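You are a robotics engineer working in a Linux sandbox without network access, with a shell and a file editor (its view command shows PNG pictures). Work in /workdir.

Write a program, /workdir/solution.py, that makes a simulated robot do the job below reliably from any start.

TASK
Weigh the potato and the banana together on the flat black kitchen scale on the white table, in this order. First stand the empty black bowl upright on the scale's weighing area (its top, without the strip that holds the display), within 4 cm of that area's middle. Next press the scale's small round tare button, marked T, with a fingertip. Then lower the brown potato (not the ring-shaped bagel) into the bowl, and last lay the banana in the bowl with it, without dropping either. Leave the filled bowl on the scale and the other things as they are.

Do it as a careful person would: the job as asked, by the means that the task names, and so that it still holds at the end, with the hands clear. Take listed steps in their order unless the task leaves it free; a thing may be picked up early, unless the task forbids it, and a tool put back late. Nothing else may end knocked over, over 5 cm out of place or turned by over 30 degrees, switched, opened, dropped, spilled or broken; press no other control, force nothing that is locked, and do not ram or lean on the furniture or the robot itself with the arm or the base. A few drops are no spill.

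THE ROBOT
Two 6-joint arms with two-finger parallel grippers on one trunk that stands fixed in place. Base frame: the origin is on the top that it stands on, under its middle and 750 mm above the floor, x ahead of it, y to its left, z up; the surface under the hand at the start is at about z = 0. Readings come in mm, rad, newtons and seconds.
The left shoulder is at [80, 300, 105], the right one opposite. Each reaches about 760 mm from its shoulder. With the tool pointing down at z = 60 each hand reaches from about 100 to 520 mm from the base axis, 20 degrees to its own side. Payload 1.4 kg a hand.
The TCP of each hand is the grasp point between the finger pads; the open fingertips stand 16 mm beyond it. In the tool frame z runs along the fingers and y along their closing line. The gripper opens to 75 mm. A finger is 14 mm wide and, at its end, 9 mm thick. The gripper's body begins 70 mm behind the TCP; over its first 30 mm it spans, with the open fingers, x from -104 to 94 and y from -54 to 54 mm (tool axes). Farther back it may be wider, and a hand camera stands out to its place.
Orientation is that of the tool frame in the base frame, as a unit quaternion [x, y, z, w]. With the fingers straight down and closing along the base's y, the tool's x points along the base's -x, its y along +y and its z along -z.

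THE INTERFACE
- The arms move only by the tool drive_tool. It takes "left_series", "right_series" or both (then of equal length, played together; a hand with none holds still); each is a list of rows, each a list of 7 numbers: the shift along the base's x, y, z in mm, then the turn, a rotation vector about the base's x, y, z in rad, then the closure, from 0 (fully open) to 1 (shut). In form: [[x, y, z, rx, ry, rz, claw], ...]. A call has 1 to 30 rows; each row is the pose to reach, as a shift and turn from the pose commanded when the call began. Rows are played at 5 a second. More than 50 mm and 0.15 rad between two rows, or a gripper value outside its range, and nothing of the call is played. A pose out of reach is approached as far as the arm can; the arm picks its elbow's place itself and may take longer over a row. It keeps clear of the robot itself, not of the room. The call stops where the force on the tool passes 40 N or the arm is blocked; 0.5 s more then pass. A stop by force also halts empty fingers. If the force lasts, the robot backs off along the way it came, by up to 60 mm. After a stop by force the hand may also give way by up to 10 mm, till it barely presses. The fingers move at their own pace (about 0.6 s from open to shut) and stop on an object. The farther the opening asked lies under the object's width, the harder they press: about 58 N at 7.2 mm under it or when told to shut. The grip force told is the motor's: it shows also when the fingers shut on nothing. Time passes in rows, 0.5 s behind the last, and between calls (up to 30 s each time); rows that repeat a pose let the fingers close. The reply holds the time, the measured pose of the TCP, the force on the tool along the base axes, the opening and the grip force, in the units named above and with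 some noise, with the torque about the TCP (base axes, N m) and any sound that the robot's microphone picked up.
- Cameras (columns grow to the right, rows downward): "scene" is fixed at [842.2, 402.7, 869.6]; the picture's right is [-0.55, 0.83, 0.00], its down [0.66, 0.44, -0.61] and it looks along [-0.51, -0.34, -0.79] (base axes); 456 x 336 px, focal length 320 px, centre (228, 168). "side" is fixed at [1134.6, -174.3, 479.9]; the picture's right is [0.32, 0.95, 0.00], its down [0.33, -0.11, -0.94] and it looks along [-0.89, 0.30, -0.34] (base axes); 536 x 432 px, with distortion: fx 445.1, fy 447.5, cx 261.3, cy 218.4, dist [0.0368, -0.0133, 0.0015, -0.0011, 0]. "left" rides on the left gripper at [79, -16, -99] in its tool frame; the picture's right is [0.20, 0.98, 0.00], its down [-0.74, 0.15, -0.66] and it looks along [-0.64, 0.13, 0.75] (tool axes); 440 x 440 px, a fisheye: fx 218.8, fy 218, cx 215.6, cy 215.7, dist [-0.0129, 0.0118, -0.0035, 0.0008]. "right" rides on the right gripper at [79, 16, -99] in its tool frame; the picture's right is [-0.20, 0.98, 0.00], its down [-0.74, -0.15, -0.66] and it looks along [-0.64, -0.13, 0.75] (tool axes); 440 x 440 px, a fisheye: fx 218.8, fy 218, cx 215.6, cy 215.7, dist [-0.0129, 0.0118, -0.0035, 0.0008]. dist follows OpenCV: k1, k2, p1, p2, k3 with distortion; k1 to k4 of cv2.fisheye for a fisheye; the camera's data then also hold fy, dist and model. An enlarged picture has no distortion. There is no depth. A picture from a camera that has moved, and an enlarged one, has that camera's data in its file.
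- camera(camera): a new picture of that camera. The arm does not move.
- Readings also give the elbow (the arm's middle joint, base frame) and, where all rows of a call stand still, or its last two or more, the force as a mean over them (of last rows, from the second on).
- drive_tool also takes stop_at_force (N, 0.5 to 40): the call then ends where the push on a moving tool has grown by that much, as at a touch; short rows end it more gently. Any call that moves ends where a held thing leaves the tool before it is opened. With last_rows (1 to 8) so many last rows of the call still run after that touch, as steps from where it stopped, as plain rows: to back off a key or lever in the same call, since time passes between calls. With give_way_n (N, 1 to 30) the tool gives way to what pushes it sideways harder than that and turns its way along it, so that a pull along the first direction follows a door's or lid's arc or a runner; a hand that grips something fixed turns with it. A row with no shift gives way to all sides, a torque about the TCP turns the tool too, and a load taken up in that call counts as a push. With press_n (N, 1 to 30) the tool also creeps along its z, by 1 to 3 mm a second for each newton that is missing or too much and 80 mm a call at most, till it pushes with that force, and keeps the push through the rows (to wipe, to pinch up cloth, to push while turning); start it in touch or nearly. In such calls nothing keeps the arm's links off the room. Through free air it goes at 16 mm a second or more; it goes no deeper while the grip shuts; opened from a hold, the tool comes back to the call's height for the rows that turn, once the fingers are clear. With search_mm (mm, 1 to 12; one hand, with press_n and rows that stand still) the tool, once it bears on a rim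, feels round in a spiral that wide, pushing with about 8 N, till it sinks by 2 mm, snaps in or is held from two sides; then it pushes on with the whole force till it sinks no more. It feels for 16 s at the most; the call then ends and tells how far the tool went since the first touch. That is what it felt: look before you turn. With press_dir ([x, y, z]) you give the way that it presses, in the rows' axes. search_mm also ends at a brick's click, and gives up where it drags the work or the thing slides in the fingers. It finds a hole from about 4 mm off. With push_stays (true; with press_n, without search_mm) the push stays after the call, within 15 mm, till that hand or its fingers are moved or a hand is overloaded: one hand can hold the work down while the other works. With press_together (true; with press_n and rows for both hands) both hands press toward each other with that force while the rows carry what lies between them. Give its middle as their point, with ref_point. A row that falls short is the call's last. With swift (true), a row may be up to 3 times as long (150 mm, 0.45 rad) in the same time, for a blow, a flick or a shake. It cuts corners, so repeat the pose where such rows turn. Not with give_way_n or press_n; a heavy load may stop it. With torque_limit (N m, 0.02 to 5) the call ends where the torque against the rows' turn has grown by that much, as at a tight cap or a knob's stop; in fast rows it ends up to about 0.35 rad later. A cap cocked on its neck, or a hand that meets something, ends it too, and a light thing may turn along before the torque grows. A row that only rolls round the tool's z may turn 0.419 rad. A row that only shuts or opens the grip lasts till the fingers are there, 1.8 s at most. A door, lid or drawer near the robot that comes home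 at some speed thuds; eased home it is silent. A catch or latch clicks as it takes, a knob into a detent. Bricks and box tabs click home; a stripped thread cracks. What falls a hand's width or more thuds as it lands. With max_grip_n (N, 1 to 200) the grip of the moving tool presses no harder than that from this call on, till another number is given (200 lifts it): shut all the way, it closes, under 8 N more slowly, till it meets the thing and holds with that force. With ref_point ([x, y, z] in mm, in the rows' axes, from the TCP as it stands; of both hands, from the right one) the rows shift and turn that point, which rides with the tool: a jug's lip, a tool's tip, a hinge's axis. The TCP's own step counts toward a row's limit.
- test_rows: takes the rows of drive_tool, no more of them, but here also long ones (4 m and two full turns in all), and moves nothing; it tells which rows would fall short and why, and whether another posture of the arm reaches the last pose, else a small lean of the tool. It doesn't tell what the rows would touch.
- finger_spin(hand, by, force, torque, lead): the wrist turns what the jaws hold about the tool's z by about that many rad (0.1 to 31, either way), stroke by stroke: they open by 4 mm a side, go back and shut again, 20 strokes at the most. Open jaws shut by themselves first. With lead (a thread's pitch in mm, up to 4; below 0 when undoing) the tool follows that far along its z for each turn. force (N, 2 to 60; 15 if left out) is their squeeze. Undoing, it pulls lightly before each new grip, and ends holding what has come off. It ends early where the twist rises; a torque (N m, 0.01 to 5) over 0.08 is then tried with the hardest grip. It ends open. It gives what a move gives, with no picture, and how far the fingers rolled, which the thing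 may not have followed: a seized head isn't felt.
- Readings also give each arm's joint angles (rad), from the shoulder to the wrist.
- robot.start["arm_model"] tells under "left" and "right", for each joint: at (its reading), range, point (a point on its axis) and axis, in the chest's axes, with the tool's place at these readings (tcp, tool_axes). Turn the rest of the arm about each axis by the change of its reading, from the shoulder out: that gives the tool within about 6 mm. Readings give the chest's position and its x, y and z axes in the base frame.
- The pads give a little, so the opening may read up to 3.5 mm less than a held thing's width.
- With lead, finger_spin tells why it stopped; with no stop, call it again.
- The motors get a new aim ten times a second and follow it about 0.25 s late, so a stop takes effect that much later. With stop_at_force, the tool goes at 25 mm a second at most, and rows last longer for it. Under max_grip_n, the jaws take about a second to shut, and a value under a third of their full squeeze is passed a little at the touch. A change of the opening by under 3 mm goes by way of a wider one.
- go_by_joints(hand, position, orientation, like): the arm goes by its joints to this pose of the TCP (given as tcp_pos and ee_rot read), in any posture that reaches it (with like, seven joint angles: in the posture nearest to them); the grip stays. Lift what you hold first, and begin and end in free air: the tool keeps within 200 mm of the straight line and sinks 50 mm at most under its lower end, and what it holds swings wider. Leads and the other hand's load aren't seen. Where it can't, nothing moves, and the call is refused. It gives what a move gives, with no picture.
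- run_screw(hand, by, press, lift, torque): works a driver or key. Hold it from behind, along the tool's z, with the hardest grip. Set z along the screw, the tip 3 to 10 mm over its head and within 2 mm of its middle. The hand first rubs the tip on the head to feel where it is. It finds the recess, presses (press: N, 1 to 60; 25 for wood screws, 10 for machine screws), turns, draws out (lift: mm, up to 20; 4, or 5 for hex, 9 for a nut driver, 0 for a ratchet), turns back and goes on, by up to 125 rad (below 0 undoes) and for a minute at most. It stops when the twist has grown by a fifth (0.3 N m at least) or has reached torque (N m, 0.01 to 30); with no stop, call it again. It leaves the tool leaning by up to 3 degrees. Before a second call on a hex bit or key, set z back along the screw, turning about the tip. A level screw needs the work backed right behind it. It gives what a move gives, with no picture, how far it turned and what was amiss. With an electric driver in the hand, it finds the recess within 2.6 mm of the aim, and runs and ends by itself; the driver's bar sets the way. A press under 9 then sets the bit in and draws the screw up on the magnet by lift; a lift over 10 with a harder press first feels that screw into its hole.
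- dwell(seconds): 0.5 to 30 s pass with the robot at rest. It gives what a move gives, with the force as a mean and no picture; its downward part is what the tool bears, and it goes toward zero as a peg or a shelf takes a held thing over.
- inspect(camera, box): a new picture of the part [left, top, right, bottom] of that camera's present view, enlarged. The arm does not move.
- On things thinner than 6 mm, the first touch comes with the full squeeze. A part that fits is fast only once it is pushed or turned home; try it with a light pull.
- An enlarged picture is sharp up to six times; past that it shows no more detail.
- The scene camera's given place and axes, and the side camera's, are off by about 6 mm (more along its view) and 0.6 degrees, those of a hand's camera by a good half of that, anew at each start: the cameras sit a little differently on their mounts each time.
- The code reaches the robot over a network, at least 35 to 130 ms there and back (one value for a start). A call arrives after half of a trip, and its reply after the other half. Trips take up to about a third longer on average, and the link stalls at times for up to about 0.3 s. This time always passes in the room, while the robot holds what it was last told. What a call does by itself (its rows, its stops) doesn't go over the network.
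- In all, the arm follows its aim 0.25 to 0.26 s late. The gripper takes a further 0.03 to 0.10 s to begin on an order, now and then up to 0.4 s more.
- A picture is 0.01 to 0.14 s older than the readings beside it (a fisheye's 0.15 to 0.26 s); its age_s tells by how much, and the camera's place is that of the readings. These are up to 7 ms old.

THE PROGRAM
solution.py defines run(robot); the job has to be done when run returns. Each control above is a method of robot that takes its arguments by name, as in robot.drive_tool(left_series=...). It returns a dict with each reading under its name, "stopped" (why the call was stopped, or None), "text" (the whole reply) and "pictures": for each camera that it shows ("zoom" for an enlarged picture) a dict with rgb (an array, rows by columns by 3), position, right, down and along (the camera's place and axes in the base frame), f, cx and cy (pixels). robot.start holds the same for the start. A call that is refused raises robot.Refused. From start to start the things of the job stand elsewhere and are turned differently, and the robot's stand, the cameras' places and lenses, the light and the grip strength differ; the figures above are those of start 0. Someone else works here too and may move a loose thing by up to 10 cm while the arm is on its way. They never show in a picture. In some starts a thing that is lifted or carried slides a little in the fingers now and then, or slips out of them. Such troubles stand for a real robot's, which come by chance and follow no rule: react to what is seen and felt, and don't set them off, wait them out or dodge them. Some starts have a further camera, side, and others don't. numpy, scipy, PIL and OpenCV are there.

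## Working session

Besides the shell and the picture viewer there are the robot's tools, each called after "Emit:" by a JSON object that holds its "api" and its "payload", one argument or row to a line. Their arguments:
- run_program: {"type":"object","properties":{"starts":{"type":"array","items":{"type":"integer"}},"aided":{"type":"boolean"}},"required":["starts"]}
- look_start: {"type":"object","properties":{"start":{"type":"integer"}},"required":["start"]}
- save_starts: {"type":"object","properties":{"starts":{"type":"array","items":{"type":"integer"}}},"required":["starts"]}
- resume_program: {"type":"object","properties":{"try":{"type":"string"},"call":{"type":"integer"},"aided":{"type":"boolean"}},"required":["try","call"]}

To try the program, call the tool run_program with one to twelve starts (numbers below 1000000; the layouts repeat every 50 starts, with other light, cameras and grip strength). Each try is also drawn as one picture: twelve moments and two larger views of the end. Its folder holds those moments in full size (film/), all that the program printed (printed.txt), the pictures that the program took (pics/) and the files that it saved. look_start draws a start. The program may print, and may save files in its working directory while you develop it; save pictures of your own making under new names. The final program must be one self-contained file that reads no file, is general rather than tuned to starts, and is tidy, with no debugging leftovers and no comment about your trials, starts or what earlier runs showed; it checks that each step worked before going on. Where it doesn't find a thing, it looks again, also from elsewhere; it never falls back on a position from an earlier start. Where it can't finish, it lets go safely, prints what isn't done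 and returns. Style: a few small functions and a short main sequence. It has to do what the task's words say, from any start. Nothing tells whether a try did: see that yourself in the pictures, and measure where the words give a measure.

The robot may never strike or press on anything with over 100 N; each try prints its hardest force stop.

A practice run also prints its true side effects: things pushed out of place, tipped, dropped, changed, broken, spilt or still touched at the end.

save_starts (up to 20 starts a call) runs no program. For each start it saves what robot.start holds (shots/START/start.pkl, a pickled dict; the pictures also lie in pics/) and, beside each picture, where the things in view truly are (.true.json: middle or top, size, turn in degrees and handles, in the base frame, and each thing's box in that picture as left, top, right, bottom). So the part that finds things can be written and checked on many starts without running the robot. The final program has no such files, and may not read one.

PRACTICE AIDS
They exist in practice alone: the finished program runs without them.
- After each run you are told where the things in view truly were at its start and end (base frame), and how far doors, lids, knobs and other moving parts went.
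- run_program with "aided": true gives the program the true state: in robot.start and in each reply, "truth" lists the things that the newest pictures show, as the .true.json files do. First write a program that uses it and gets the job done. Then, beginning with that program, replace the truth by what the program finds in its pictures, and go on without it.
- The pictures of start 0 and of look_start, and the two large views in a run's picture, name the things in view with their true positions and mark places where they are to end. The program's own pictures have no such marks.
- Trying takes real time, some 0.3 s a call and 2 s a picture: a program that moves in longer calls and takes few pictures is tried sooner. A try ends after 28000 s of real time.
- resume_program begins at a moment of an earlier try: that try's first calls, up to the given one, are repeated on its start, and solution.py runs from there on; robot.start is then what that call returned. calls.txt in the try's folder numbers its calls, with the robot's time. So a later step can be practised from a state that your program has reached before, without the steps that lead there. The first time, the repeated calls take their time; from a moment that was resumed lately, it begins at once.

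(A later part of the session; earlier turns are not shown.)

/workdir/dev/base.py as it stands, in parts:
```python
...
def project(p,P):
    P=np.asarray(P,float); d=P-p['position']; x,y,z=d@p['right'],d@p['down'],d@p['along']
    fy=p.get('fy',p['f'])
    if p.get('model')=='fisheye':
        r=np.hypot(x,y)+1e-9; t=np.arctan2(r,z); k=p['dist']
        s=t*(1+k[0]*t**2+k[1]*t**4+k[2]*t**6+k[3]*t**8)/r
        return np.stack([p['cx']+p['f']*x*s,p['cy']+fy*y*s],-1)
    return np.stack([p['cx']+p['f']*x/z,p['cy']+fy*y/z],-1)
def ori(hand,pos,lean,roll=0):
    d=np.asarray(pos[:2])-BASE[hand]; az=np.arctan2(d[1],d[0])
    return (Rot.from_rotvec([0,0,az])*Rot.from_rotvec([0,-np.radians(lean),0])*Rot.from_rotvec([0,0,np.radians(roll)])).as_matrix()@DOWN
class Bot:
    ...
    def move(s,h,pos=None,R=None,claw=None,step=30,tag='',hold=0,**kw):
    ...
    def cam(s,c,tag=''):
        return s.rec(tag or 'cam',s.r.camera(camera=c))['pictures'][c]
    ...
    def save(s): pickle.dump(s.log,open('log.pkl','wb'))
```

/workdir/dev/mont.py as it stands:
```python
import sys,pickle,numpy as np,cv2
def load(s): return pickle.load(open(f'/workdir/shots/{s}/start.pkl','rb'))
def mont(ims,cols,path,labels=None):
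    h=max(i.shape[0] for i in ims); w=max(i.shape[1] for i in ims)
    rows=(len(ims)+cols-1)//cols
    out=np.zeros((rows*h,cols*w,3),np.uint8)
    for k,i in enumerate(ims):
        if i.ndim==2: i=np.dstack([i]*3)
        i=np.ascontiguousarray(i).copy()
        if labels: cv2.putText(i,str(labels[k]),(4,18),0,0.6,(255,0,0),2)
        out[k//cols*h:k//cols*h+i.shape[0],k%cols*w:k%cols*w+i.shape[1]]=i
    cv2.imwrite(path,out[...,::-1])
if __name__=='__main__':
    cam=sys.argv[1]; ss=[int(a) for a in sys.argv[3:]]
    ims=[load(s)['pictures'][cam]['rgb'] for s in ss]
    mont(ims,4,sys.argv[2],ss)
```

```bash
cd /workdir; ls runs/003_start1 runs/003_start1/*/ | head -100; head -50 runs/003_start1/printed.txt | cut -c1-600; head -20 runs/003_start1/calls.txt | cut -c1-200; python3 - <<'E'
import pickle,sys
sys.path.insert(0,'dev')
from mont import mont
L=pickle.load(open('runs/003_start1/log.pkl','rb'))
z=[(t,r['pictures']['zoom']) for t,r in L if 'zoom' in r.get('pictures',{})]
print([(t,p['rgb'].shape,p['f'],p['cx'],p['cy']) for t,p in z])
print({k:v for k,v in z[0][1].items() if k!='rgb'})
mont([p['rgb'] for t,p in z[:8]],4,'view/a.png')
mont([p['rgb'] for t,p in z[8:16]],4,'view/b.png')
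mont([r['pictures']['left']['rgb'] for t,r in L if t in('shut','view') and 'left' in r.get('pictures',{})],4,'view/c.png')
E
```

```text
runs/003_start1:
calls.txt
film
film.png
log.pkl
pics
printed.txt
solution.py

runs/003_start1/film/:
00_0s.png
01_0s.png
02_6s.png
03_6s.png
04_12s.png
05_12s.png
06_21s.png
07_21s.png
08_28s.png
09_28s.png
10_31s.png
11_31s.png

runs/003_start1/pics/:
000_left.json
000_left.png
000_right.json
000_right.png
000_scene.json
000_scene.png
000_side.json
000_side.png
001_zoom.json
001_zoom.png
002_zoom.json
002_zoom.png
003_zoom.json
003_zoom.png
004_zoom.json
004_zoom.png
005_zoom.json
005_zoom.png
006_zoom.json
006_zoom.png
007_zoom.json
007_zoom.png
009_zoom.json
009_zoom.png
010_left.json
010_left.png
014_left.json
014_left.png
015_zoom.json
015_zoom.png
018_left.json
018_left.png
019_zoom.json
019_zoom.png
022_left.json
022_left.png
023_zoom.json
023_zoom.png
027_left.json
027_left.png
028_zoom.json
028_zoom.png
031_left.json
031_left.png
032_zoom.json
032_zoom.png
036_left.json
036_left.png
037_zoom.json
037_zoom.png
040_left.json
040_left.png
041_zoom.json
041_zoom.png
045_left.json
045_left.png
046_zoom.json
046_zoom.png
049_left.json
049_left.png
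050_zoom.json
050_zoom.png
dict_keys(['takeout bowl', 'kitchen scale pan', 'kitchen scale tare button', 'potato', 'banana', 'wide usb plug', 'cross screwdriver', 'raisin bagel', 'kitchen scale', 'chilli', 'long usb cable', 'carrot', 'apple', 'laptop power button', 'onion'])
6.30 times; it has an f, cx and cy of its own
shut left t 2.3 pos [399.7 296.4 149.2] err [-0.3 -0.6 -0.8] None F [-3.7, 1.1, -1.1] open 0.1 35.9 None [] 1.5s
clock: 2.3
left_tcp_pos: [399.7, 296.4, 149.2]
left_ee_rot: [-0.001, 1.0, -0.003, 0.002]
left_contact_force: [-3.7, 1.1, -1.1]
left_mean force: [-3.65, 0.17, -1.46]
left_moment: [-0.03, -0.04, -0.01]
left_opening: 0.1
left_grip_force: 35.9
left_joint angles: [0.007, 0.452, 0.0, 1.171, 1.515, 1.564, 0.009]
left_elbow: [194.2, 299.9, 343.3]
right_tcp_pos: [399.7, -297.4, 130.9]
right_ee_rot: [0.002, 1.0, 0.003, 0.004]
right_contact_force: [-0.5, -0.2, -0.5]
right_mean force: [0.17, 0.18, 0.26]
right_moment: [-0.05, -0.02, 0.02]
right_opening: 75.0
right_grip_force: 0.1
right_joint angles: [0.003, 0.435, 0.0, 1.271, 1.429, 1.566, 0.007]
right_elbow: [188.7, -296.5, 344.4]
left joints allow a turn about the tool's z of: [2.094, -2.094]
chest position: [-0.1, -0.1, 104.9]
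chest axes: [[1.0, 0.0, 0.0], [0.0, 1.0, 0.0], [0.0, 0.0, 1.0]]
dict_keys(['stopped', 'text', 'clock', 'left_tcp_pos', 'left_ee_rot', 'left_contact_force', 'left_mean force', 'left_moment', 'left_opening', 'left_grip_force', 'left_joint angles', 'left_elbow', 'right_tcp_pos', 'right_ee_rot', 'right_contact_force', 'right_mean force', 'right_moment', 'right_opening', 'right_grip_force', 'right_joint angles', 'right_elbow', "left joints allow a turn about the tool's z of", 'chest position', 'chest axes', 'truth', 'pictures'])
go left t 4.7 pos [429.7 119.8 170.7] err [-0.3 -0.2  0.7] [0.  0.6 0.1] F [2.8, -1.6, 1.2] open 0.1 36.2 None [] 2.4s
fix left t 5.5 pos [430.1 120.2 168.8] err [ 0.1  0.2 -1.2] [0.2 0.5 0.3] F [5.9, -2.2, 2.8] open 0.1 36.7 None [] 1.0s
go left t 7.0 pos [469.   62.4 152.7] err [-1.   2.4  2.7] [ 0.1 -0.4 -0.1] F [-3.6, 3.5, -2.0] open 0.1 36.2 None [] 1.4s
fix left t 7.8 pos [470.8  59.  150.4] err [ 0.8 -1.   0.4] [-0.1 -0.4 -0.3] F [-2.7, 2.5, -0.2] open 0.1 36.5 None [] 1.0s
go left t 9.3 pos [470.5  60.5  89.8] err [ 0.5  0.5 -0.2] [0.1 0.1 0.1] F [-0.3, -0.6, 2.5] open 0.1 35.8 None [] 1.5s
fix left t 10.1 pos [470.2  59.7  89.4] err [ 0.2 -0.3 -0.6] [0.1 0.1 0.1] F [-3.3, 1.9, -0.8] open 0.1 36.0 None [] 0.9s
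go left t 11.9 pos [401.1  30.2  78.6] err [ 1.1  0.2 -1.4] [-0.2 -0.5 -0.2] F [-4.8, 3.9, -1.1] open 0.1 36.2 None [] 1.7s
fix left t 12.8 pos [401.1  29.3  80.5] err [ 1.1 -0.7  0.5] [0.1 0.1 0.1] F [-3.8, 3.2, -1.5] open 0.1 36.2 None [] 1.3s
go left t 15.4 pos [397.7  30.3  79.5] err [-2.3  0.3 -0.5] [-0.2  0.2 -0.4] F [4.9, -4.1, 0.7] open 0.1 36.0 None [] 2.5s
fix left t 16.2 pos [399.5  29.1  81.1] err [-0.5 -0.9  1.1] [-0.4 -0.2 -0. ] F [-4.9, 3.6, -0.7] open 0.1 36.1 None [] 1.0s
go left t 20.8 pos [400.5  30.9  78.4] err [ 0.5  0.9 -1.6] [-0.4  0.1  0.9] F [4.7, -4.0, 1.6] open 0.1 35.7 None [] 4.3s
fix left t 21.7 pos [400.5  28.8  79.8] err [ 0.5 -1.2 -0.2] [-0.1 -0.3 -0.1] F [-3.3, 4.3, -2.3] open 0.1 35.6 None [] 1.5s
go left t 24.6 pos [399.   30.8 160.9] err [-1.   0.8  0.9] [ 0.2  0.  -0.8] F [5.7, -3.5, 3.4] open 0.1 35.8 None [] 2.9s
fix left t 25.4 pos [400.   30.9 160.7] err [0.  0.9 0.7] [ 0.1  0.2 -0.1] F [-4.0, 3.4, -2.6] open 0.1 36.2 None [] 1.0s
go left t 27.5 pos [259.6  98.3 138. ] err [-0.4 -1.7 -2. ] [-0.2 -0.4  0.3] F [3.5, -2.0, 1.2] open 0.1 36.2 None [] 1.5s
fix left t 28.4 pos [260.4 100.9 139.7] err [ 0.4  0.9 -0.3] [0.1 0.  0.4] F [-2.8, 1.3, -1.5] open 0.1 36.2 None [] 1.5s
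go left t 29.6 pos [260.1  99.4  83.9] err [ 0.1 -0.6  3.9] [ 0.3  0.  -0.3] F [-0.6, 0.8, 0.8] open 0.1 35.9 None [] 1.2s
fix left t 30.4 pos [260.  100.3  79.5] err [ 0.   0.3 -0.5] [ 0.   0.1 -0.1] F [0.8, -0.7, 1.5] open 0.1 36.1 None [] 1.0s
1 0.1 s inspect
2 0.3 s inspect
3 0.4 s inspect
4 0.5 s inspect
5 0.6 s inspect
6 0.8 s inspect
7 0.9 s inspect
8 2.3 s drive_tool
9 2.4 s inspect
10 2.6 s camera
11 4.7 s drive_tool
12 5.5 s drive_tool
13 5.6 s camera
14 5.7 s inspect
15 7.0 s drive_tool
16 7.8 s drive_tool
17 7.9 s camera
18 8.0 s inspect
19 9.3 s drive_tool
20 10.1 s drive_tool
[('sceneban', (336, 456, 3), 1423.8, 246.7, 205.3), ('scenebowl', (336, 456, 3), 1165.0, 292.1, 412.4), ('scenebtn', (336, 456, 3), 1830.6, -256.8, 316.8), ('sideban', (434, 536, 3), 2460.0, 177.1, 1.9), ('sidebowl', (434, 536, 3), 2012.4, -198.2, 119.9), ('sidebtn', (434, 536, 3), 3193.7, -157.3, -752.9), ('grip', (434, 536, 3), 1383.9, -211.8, 266.9), ('grip', (434, 536, 3), 1383.9, -211.8, 266.9), ('sideview', (434, 536, 3), 1580.0, -29.7, 224.5), ('sideview', (434, 536, 3), 1581.8, 47.7, 119.2), ('sideview', (434, 536, 3), 1584.6, 53.5, 1.4), ('sideview', (434, 536, 3), 1583.8, 187.6, 47.8), ('sideview', (434, 536, 3), 1583.8, 187.6, 47.8), ('sideview', (434, 536, 3), 1583.8, 187.6, 47.8), ('sideview', (434, 536, 3), 1581.0, 181.6, 199.7), ('sideview', (434, 536, 3), 1580.0, 175.3, 298.7), ('sideview', (434, 536, 3), 1581.0, 178.6, 199.7)]
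{'position': array([ 104.3, -169.7, 1013.4]), 'right': array([ 0.9238, -0.3828,  0.    ]), 'down': array([-0.3696, -0.8919, -0.2604]), 'along': array([ 0.0997,  0.2406, -0.9655]), 'f': 1423.8, 'cx': 246.7, 'cy': 205.3, 'age_s': 0.074}
```

View /workdir/view/a.png

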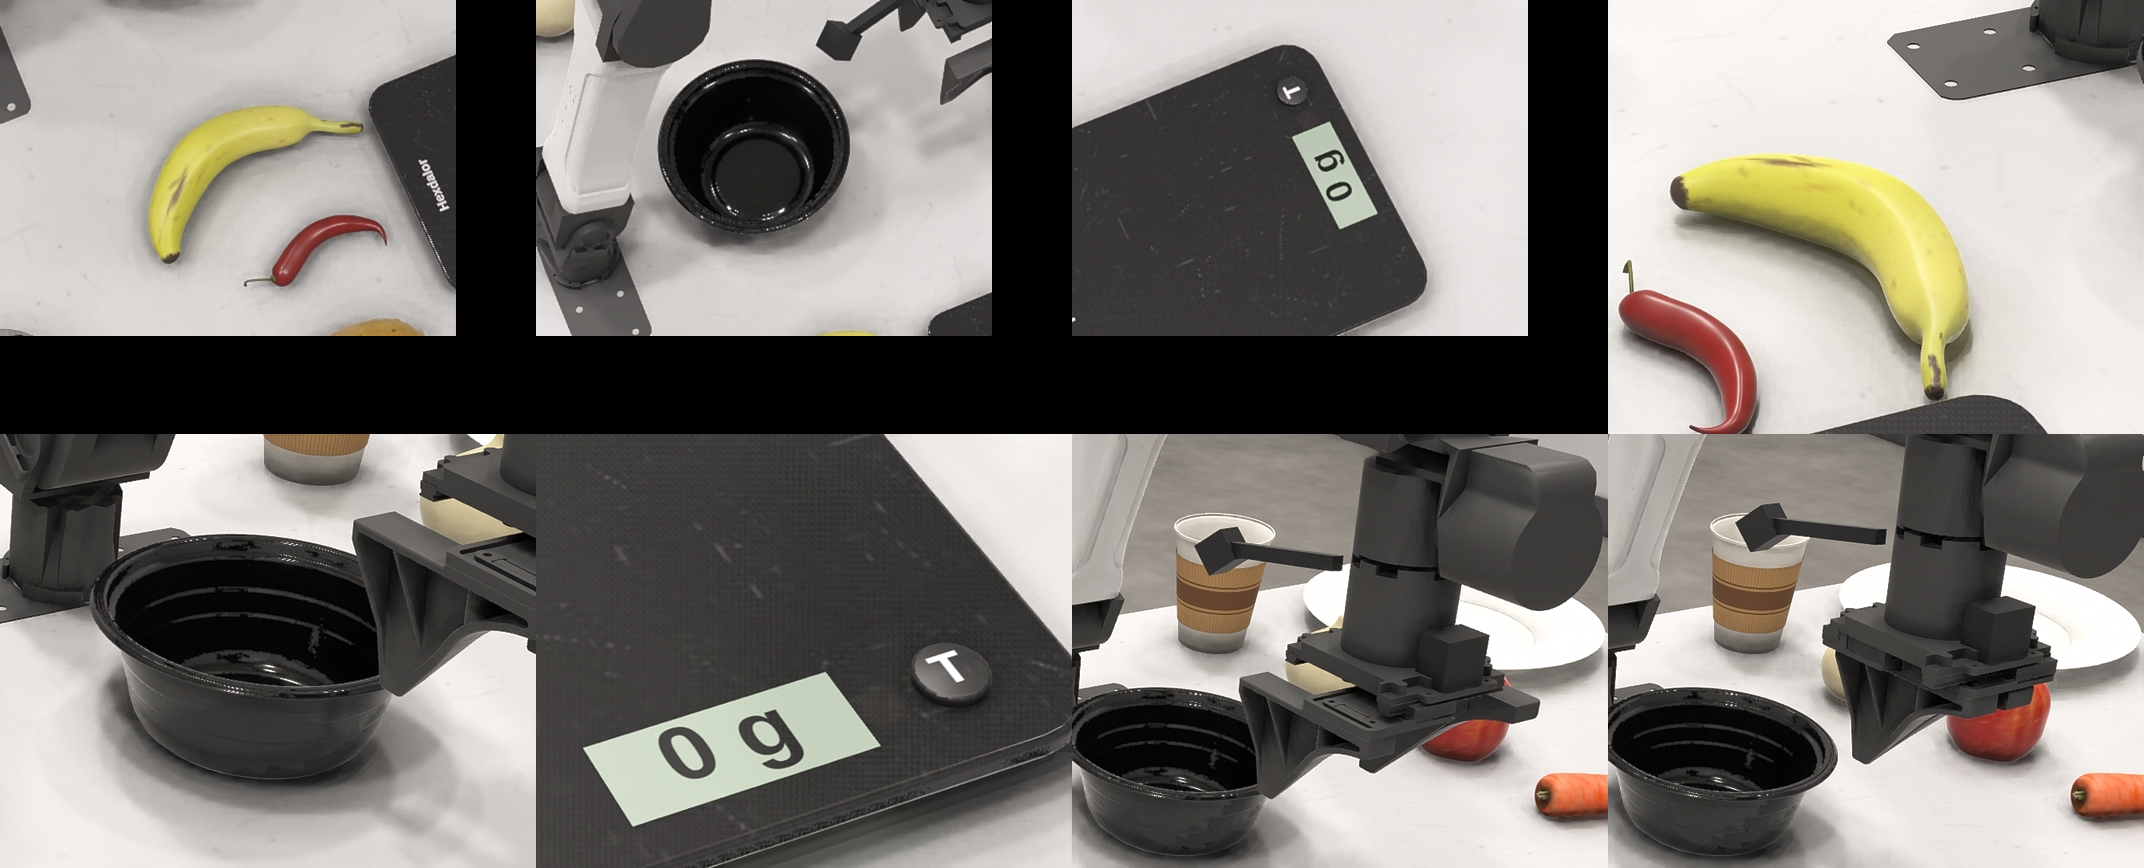

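View /workdir/view/b.png

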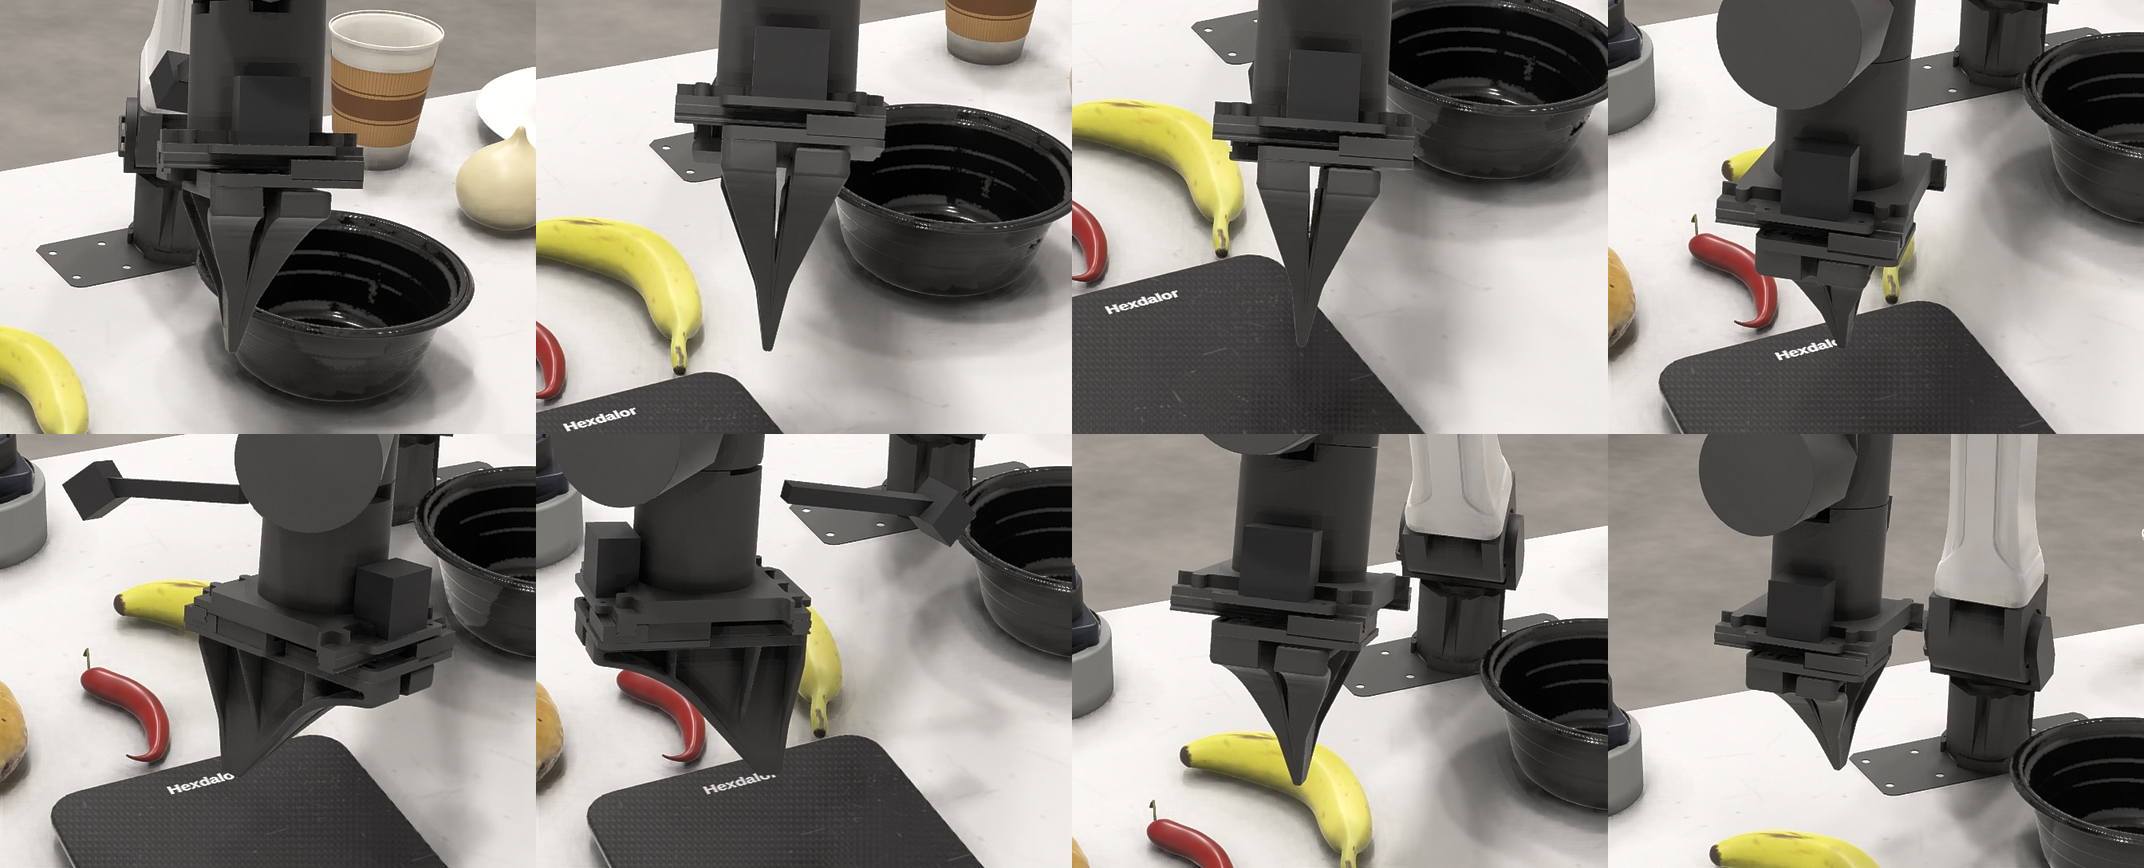

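View /workdir/view/c.png

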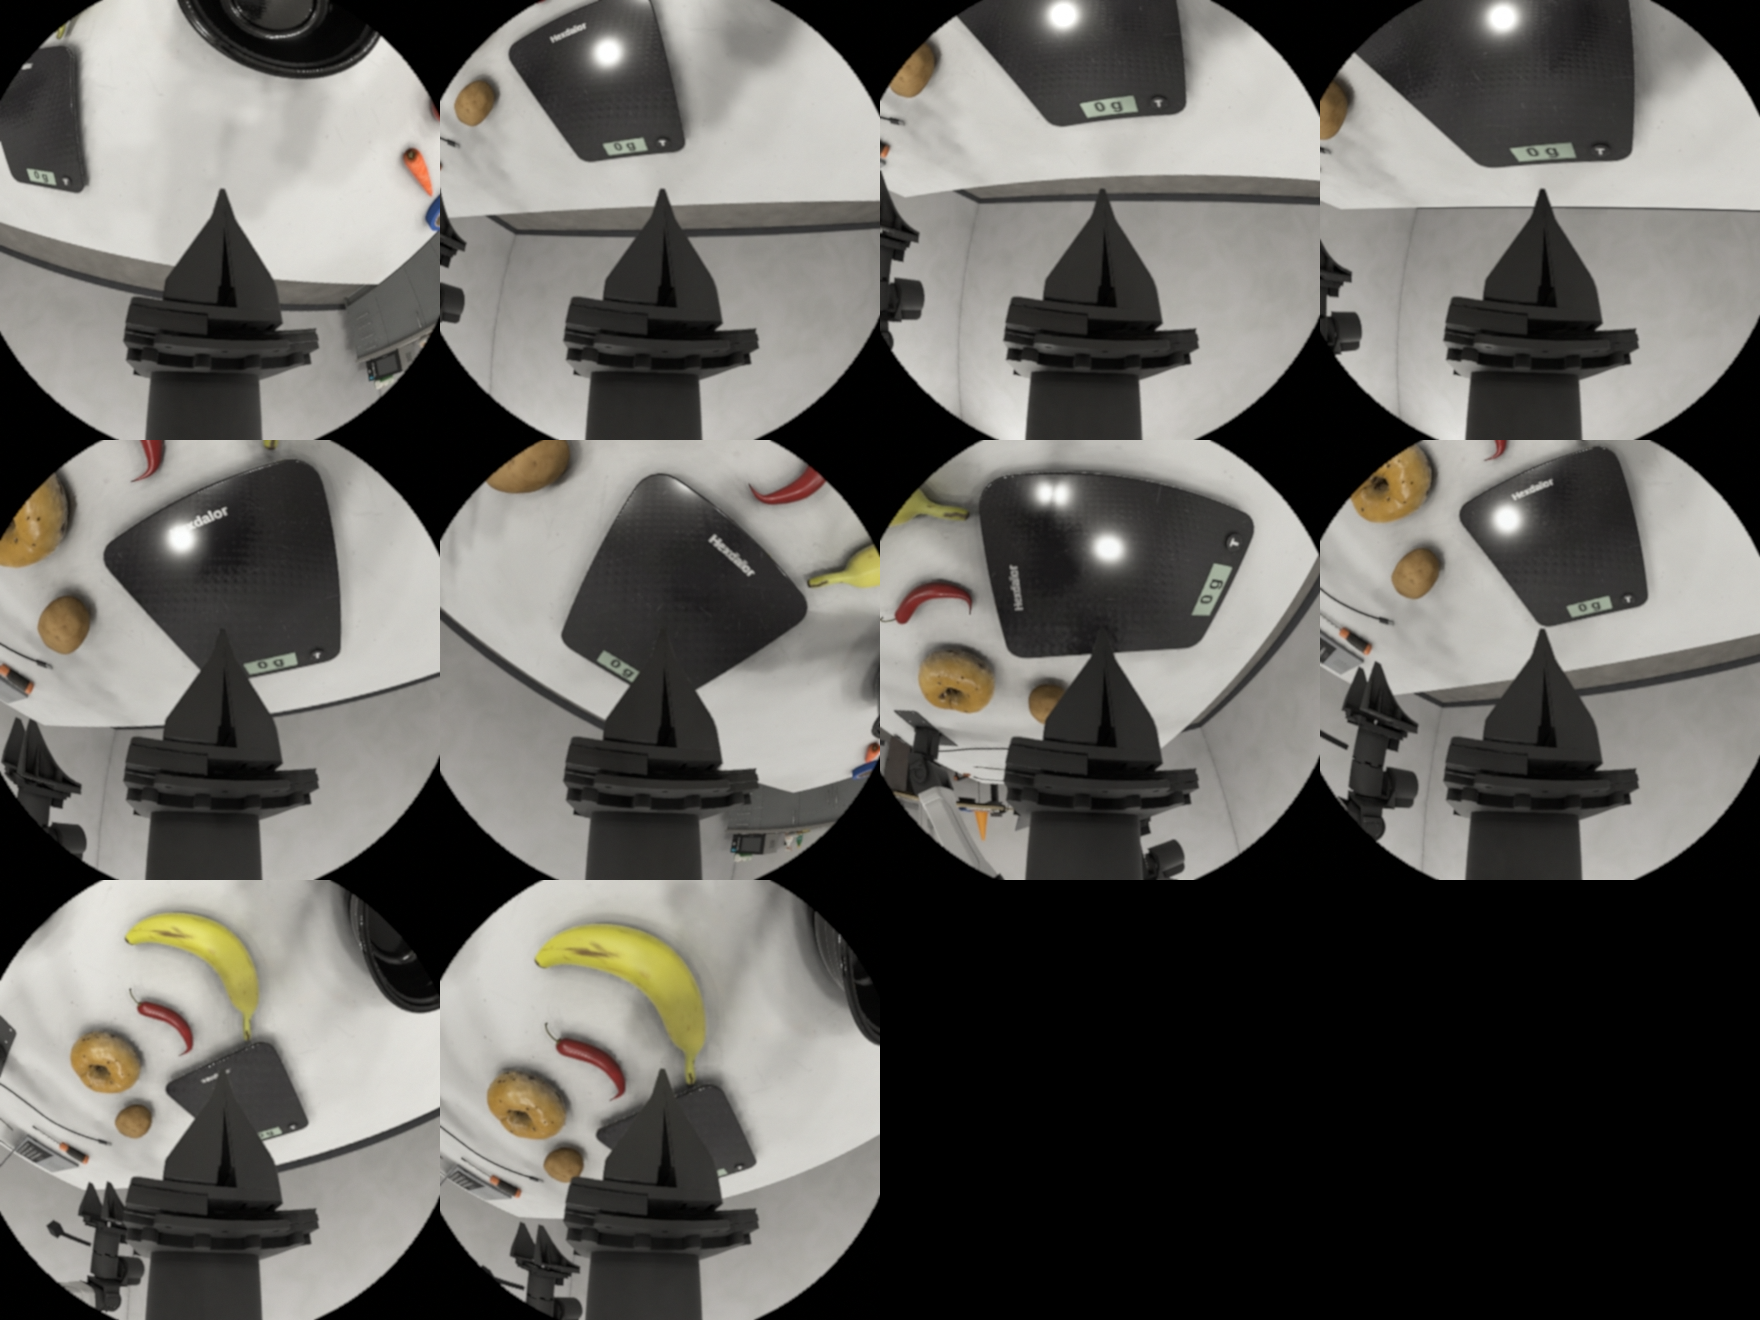

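```bash
cd /workdir; cat > dev/t1.py <<'E'
import pickle,sys
sys.path.insert(0,'dev')
from mont import mont
from base import *
L=pickle.load(open('runs/003_start1/log.pkl','rb'))
def top(p,c,half,z,res=1.0):
    g=np.arange(-half,half,res)
    X,Y=np.meshgrid(c[0]+g,c[1]-g)
    uv=project(p,np.dstack([X,Y,np.full_like(X,z)])).astype(np.float32)
    return cv2.remap(p['rgb'],uv[...,0],uv[...,1],cv2.INTER_LINEAR)
ims=[]
pics=[L[0][1]['pictures']['scene']]+[r['pictures']['zoom'] for t,r in L if t in('scenebtn','sidebtn')]+[r['pictures']['left'] for t,r in L if t in('shut','view') and 'left' in r.get('pictures',{})]
for p in pics[:12]:
    im=top(p,(430,30),150,18,0.6)
    f=lambda x,y:(int((x-280)/0.6),int((180-y)/0.6))
    cv2.rectangle(im,f(320,115),f(540,-55),(255,0,0),1); cv2.circle(im,f(516,85),16,(0,255,0),1)
    ims.append(im)
mont(ims,4,'view/a.png')
E
python3 dev/t1.py
```

```text
(no output)
```

View /workdir/view/a.png

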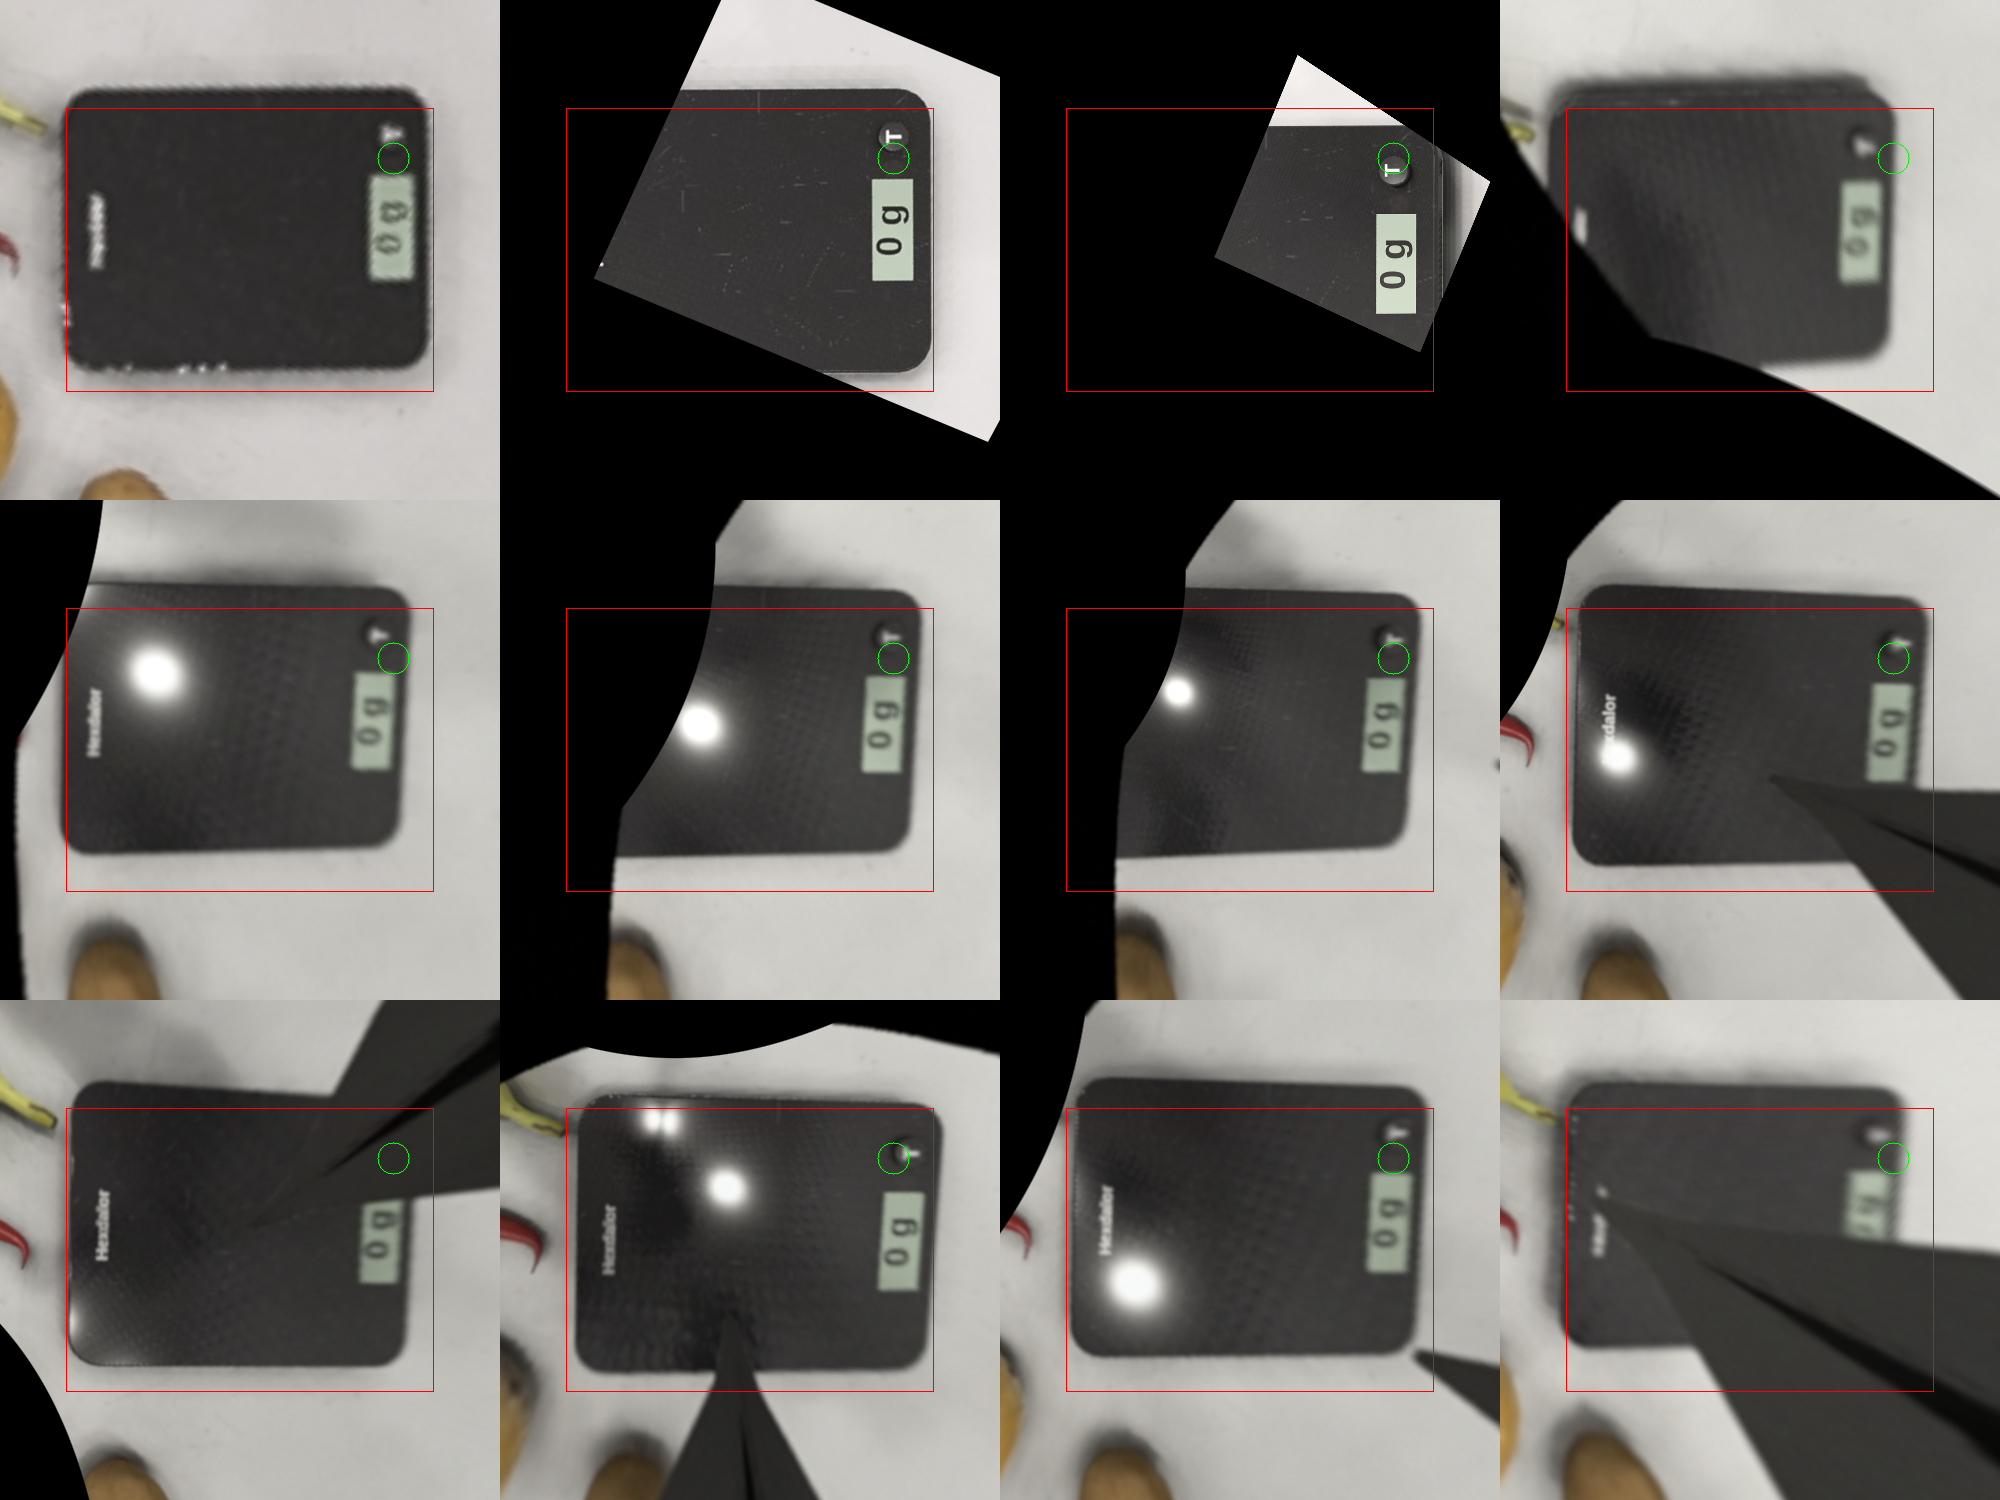

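```bash
cd /workdir; cat dev/base.py - > solution.py <<'E'
def run(robot):
    b=Bot(robot)
    try:
        T={t['name']:t for t in robot.start['truth']}
        c=np.array(T['kitchen scale pan']['top']); c[2]=0
        for h,sg in (('left',1),('right',-1)):
            home=np.array([330,300*sg,150])
            b.move(h,home,ori(h,home,10))
            b.cam(h,'open')
            for d,lean,roll in [([0,60*sg,160],25,0),([40,0,120],30,0),([20,0,70],20,0),([0,0,80],20,50),([0,0,80],20,-50),([0,0,80],20,0),([-50,50*sg,110],10,0),([0,90*sg,130],15,-70*sg),([20,0,120],40,0)]:
                pos=c+d
                b.move(h,pos,ori(h,pos,lean,roll),tag='go',hold=2)
                b.cam(h,'view')
            b.move(h,home,ori(h,home,10))
    finally:
        b.save()
E
```

```text
(no output)
```

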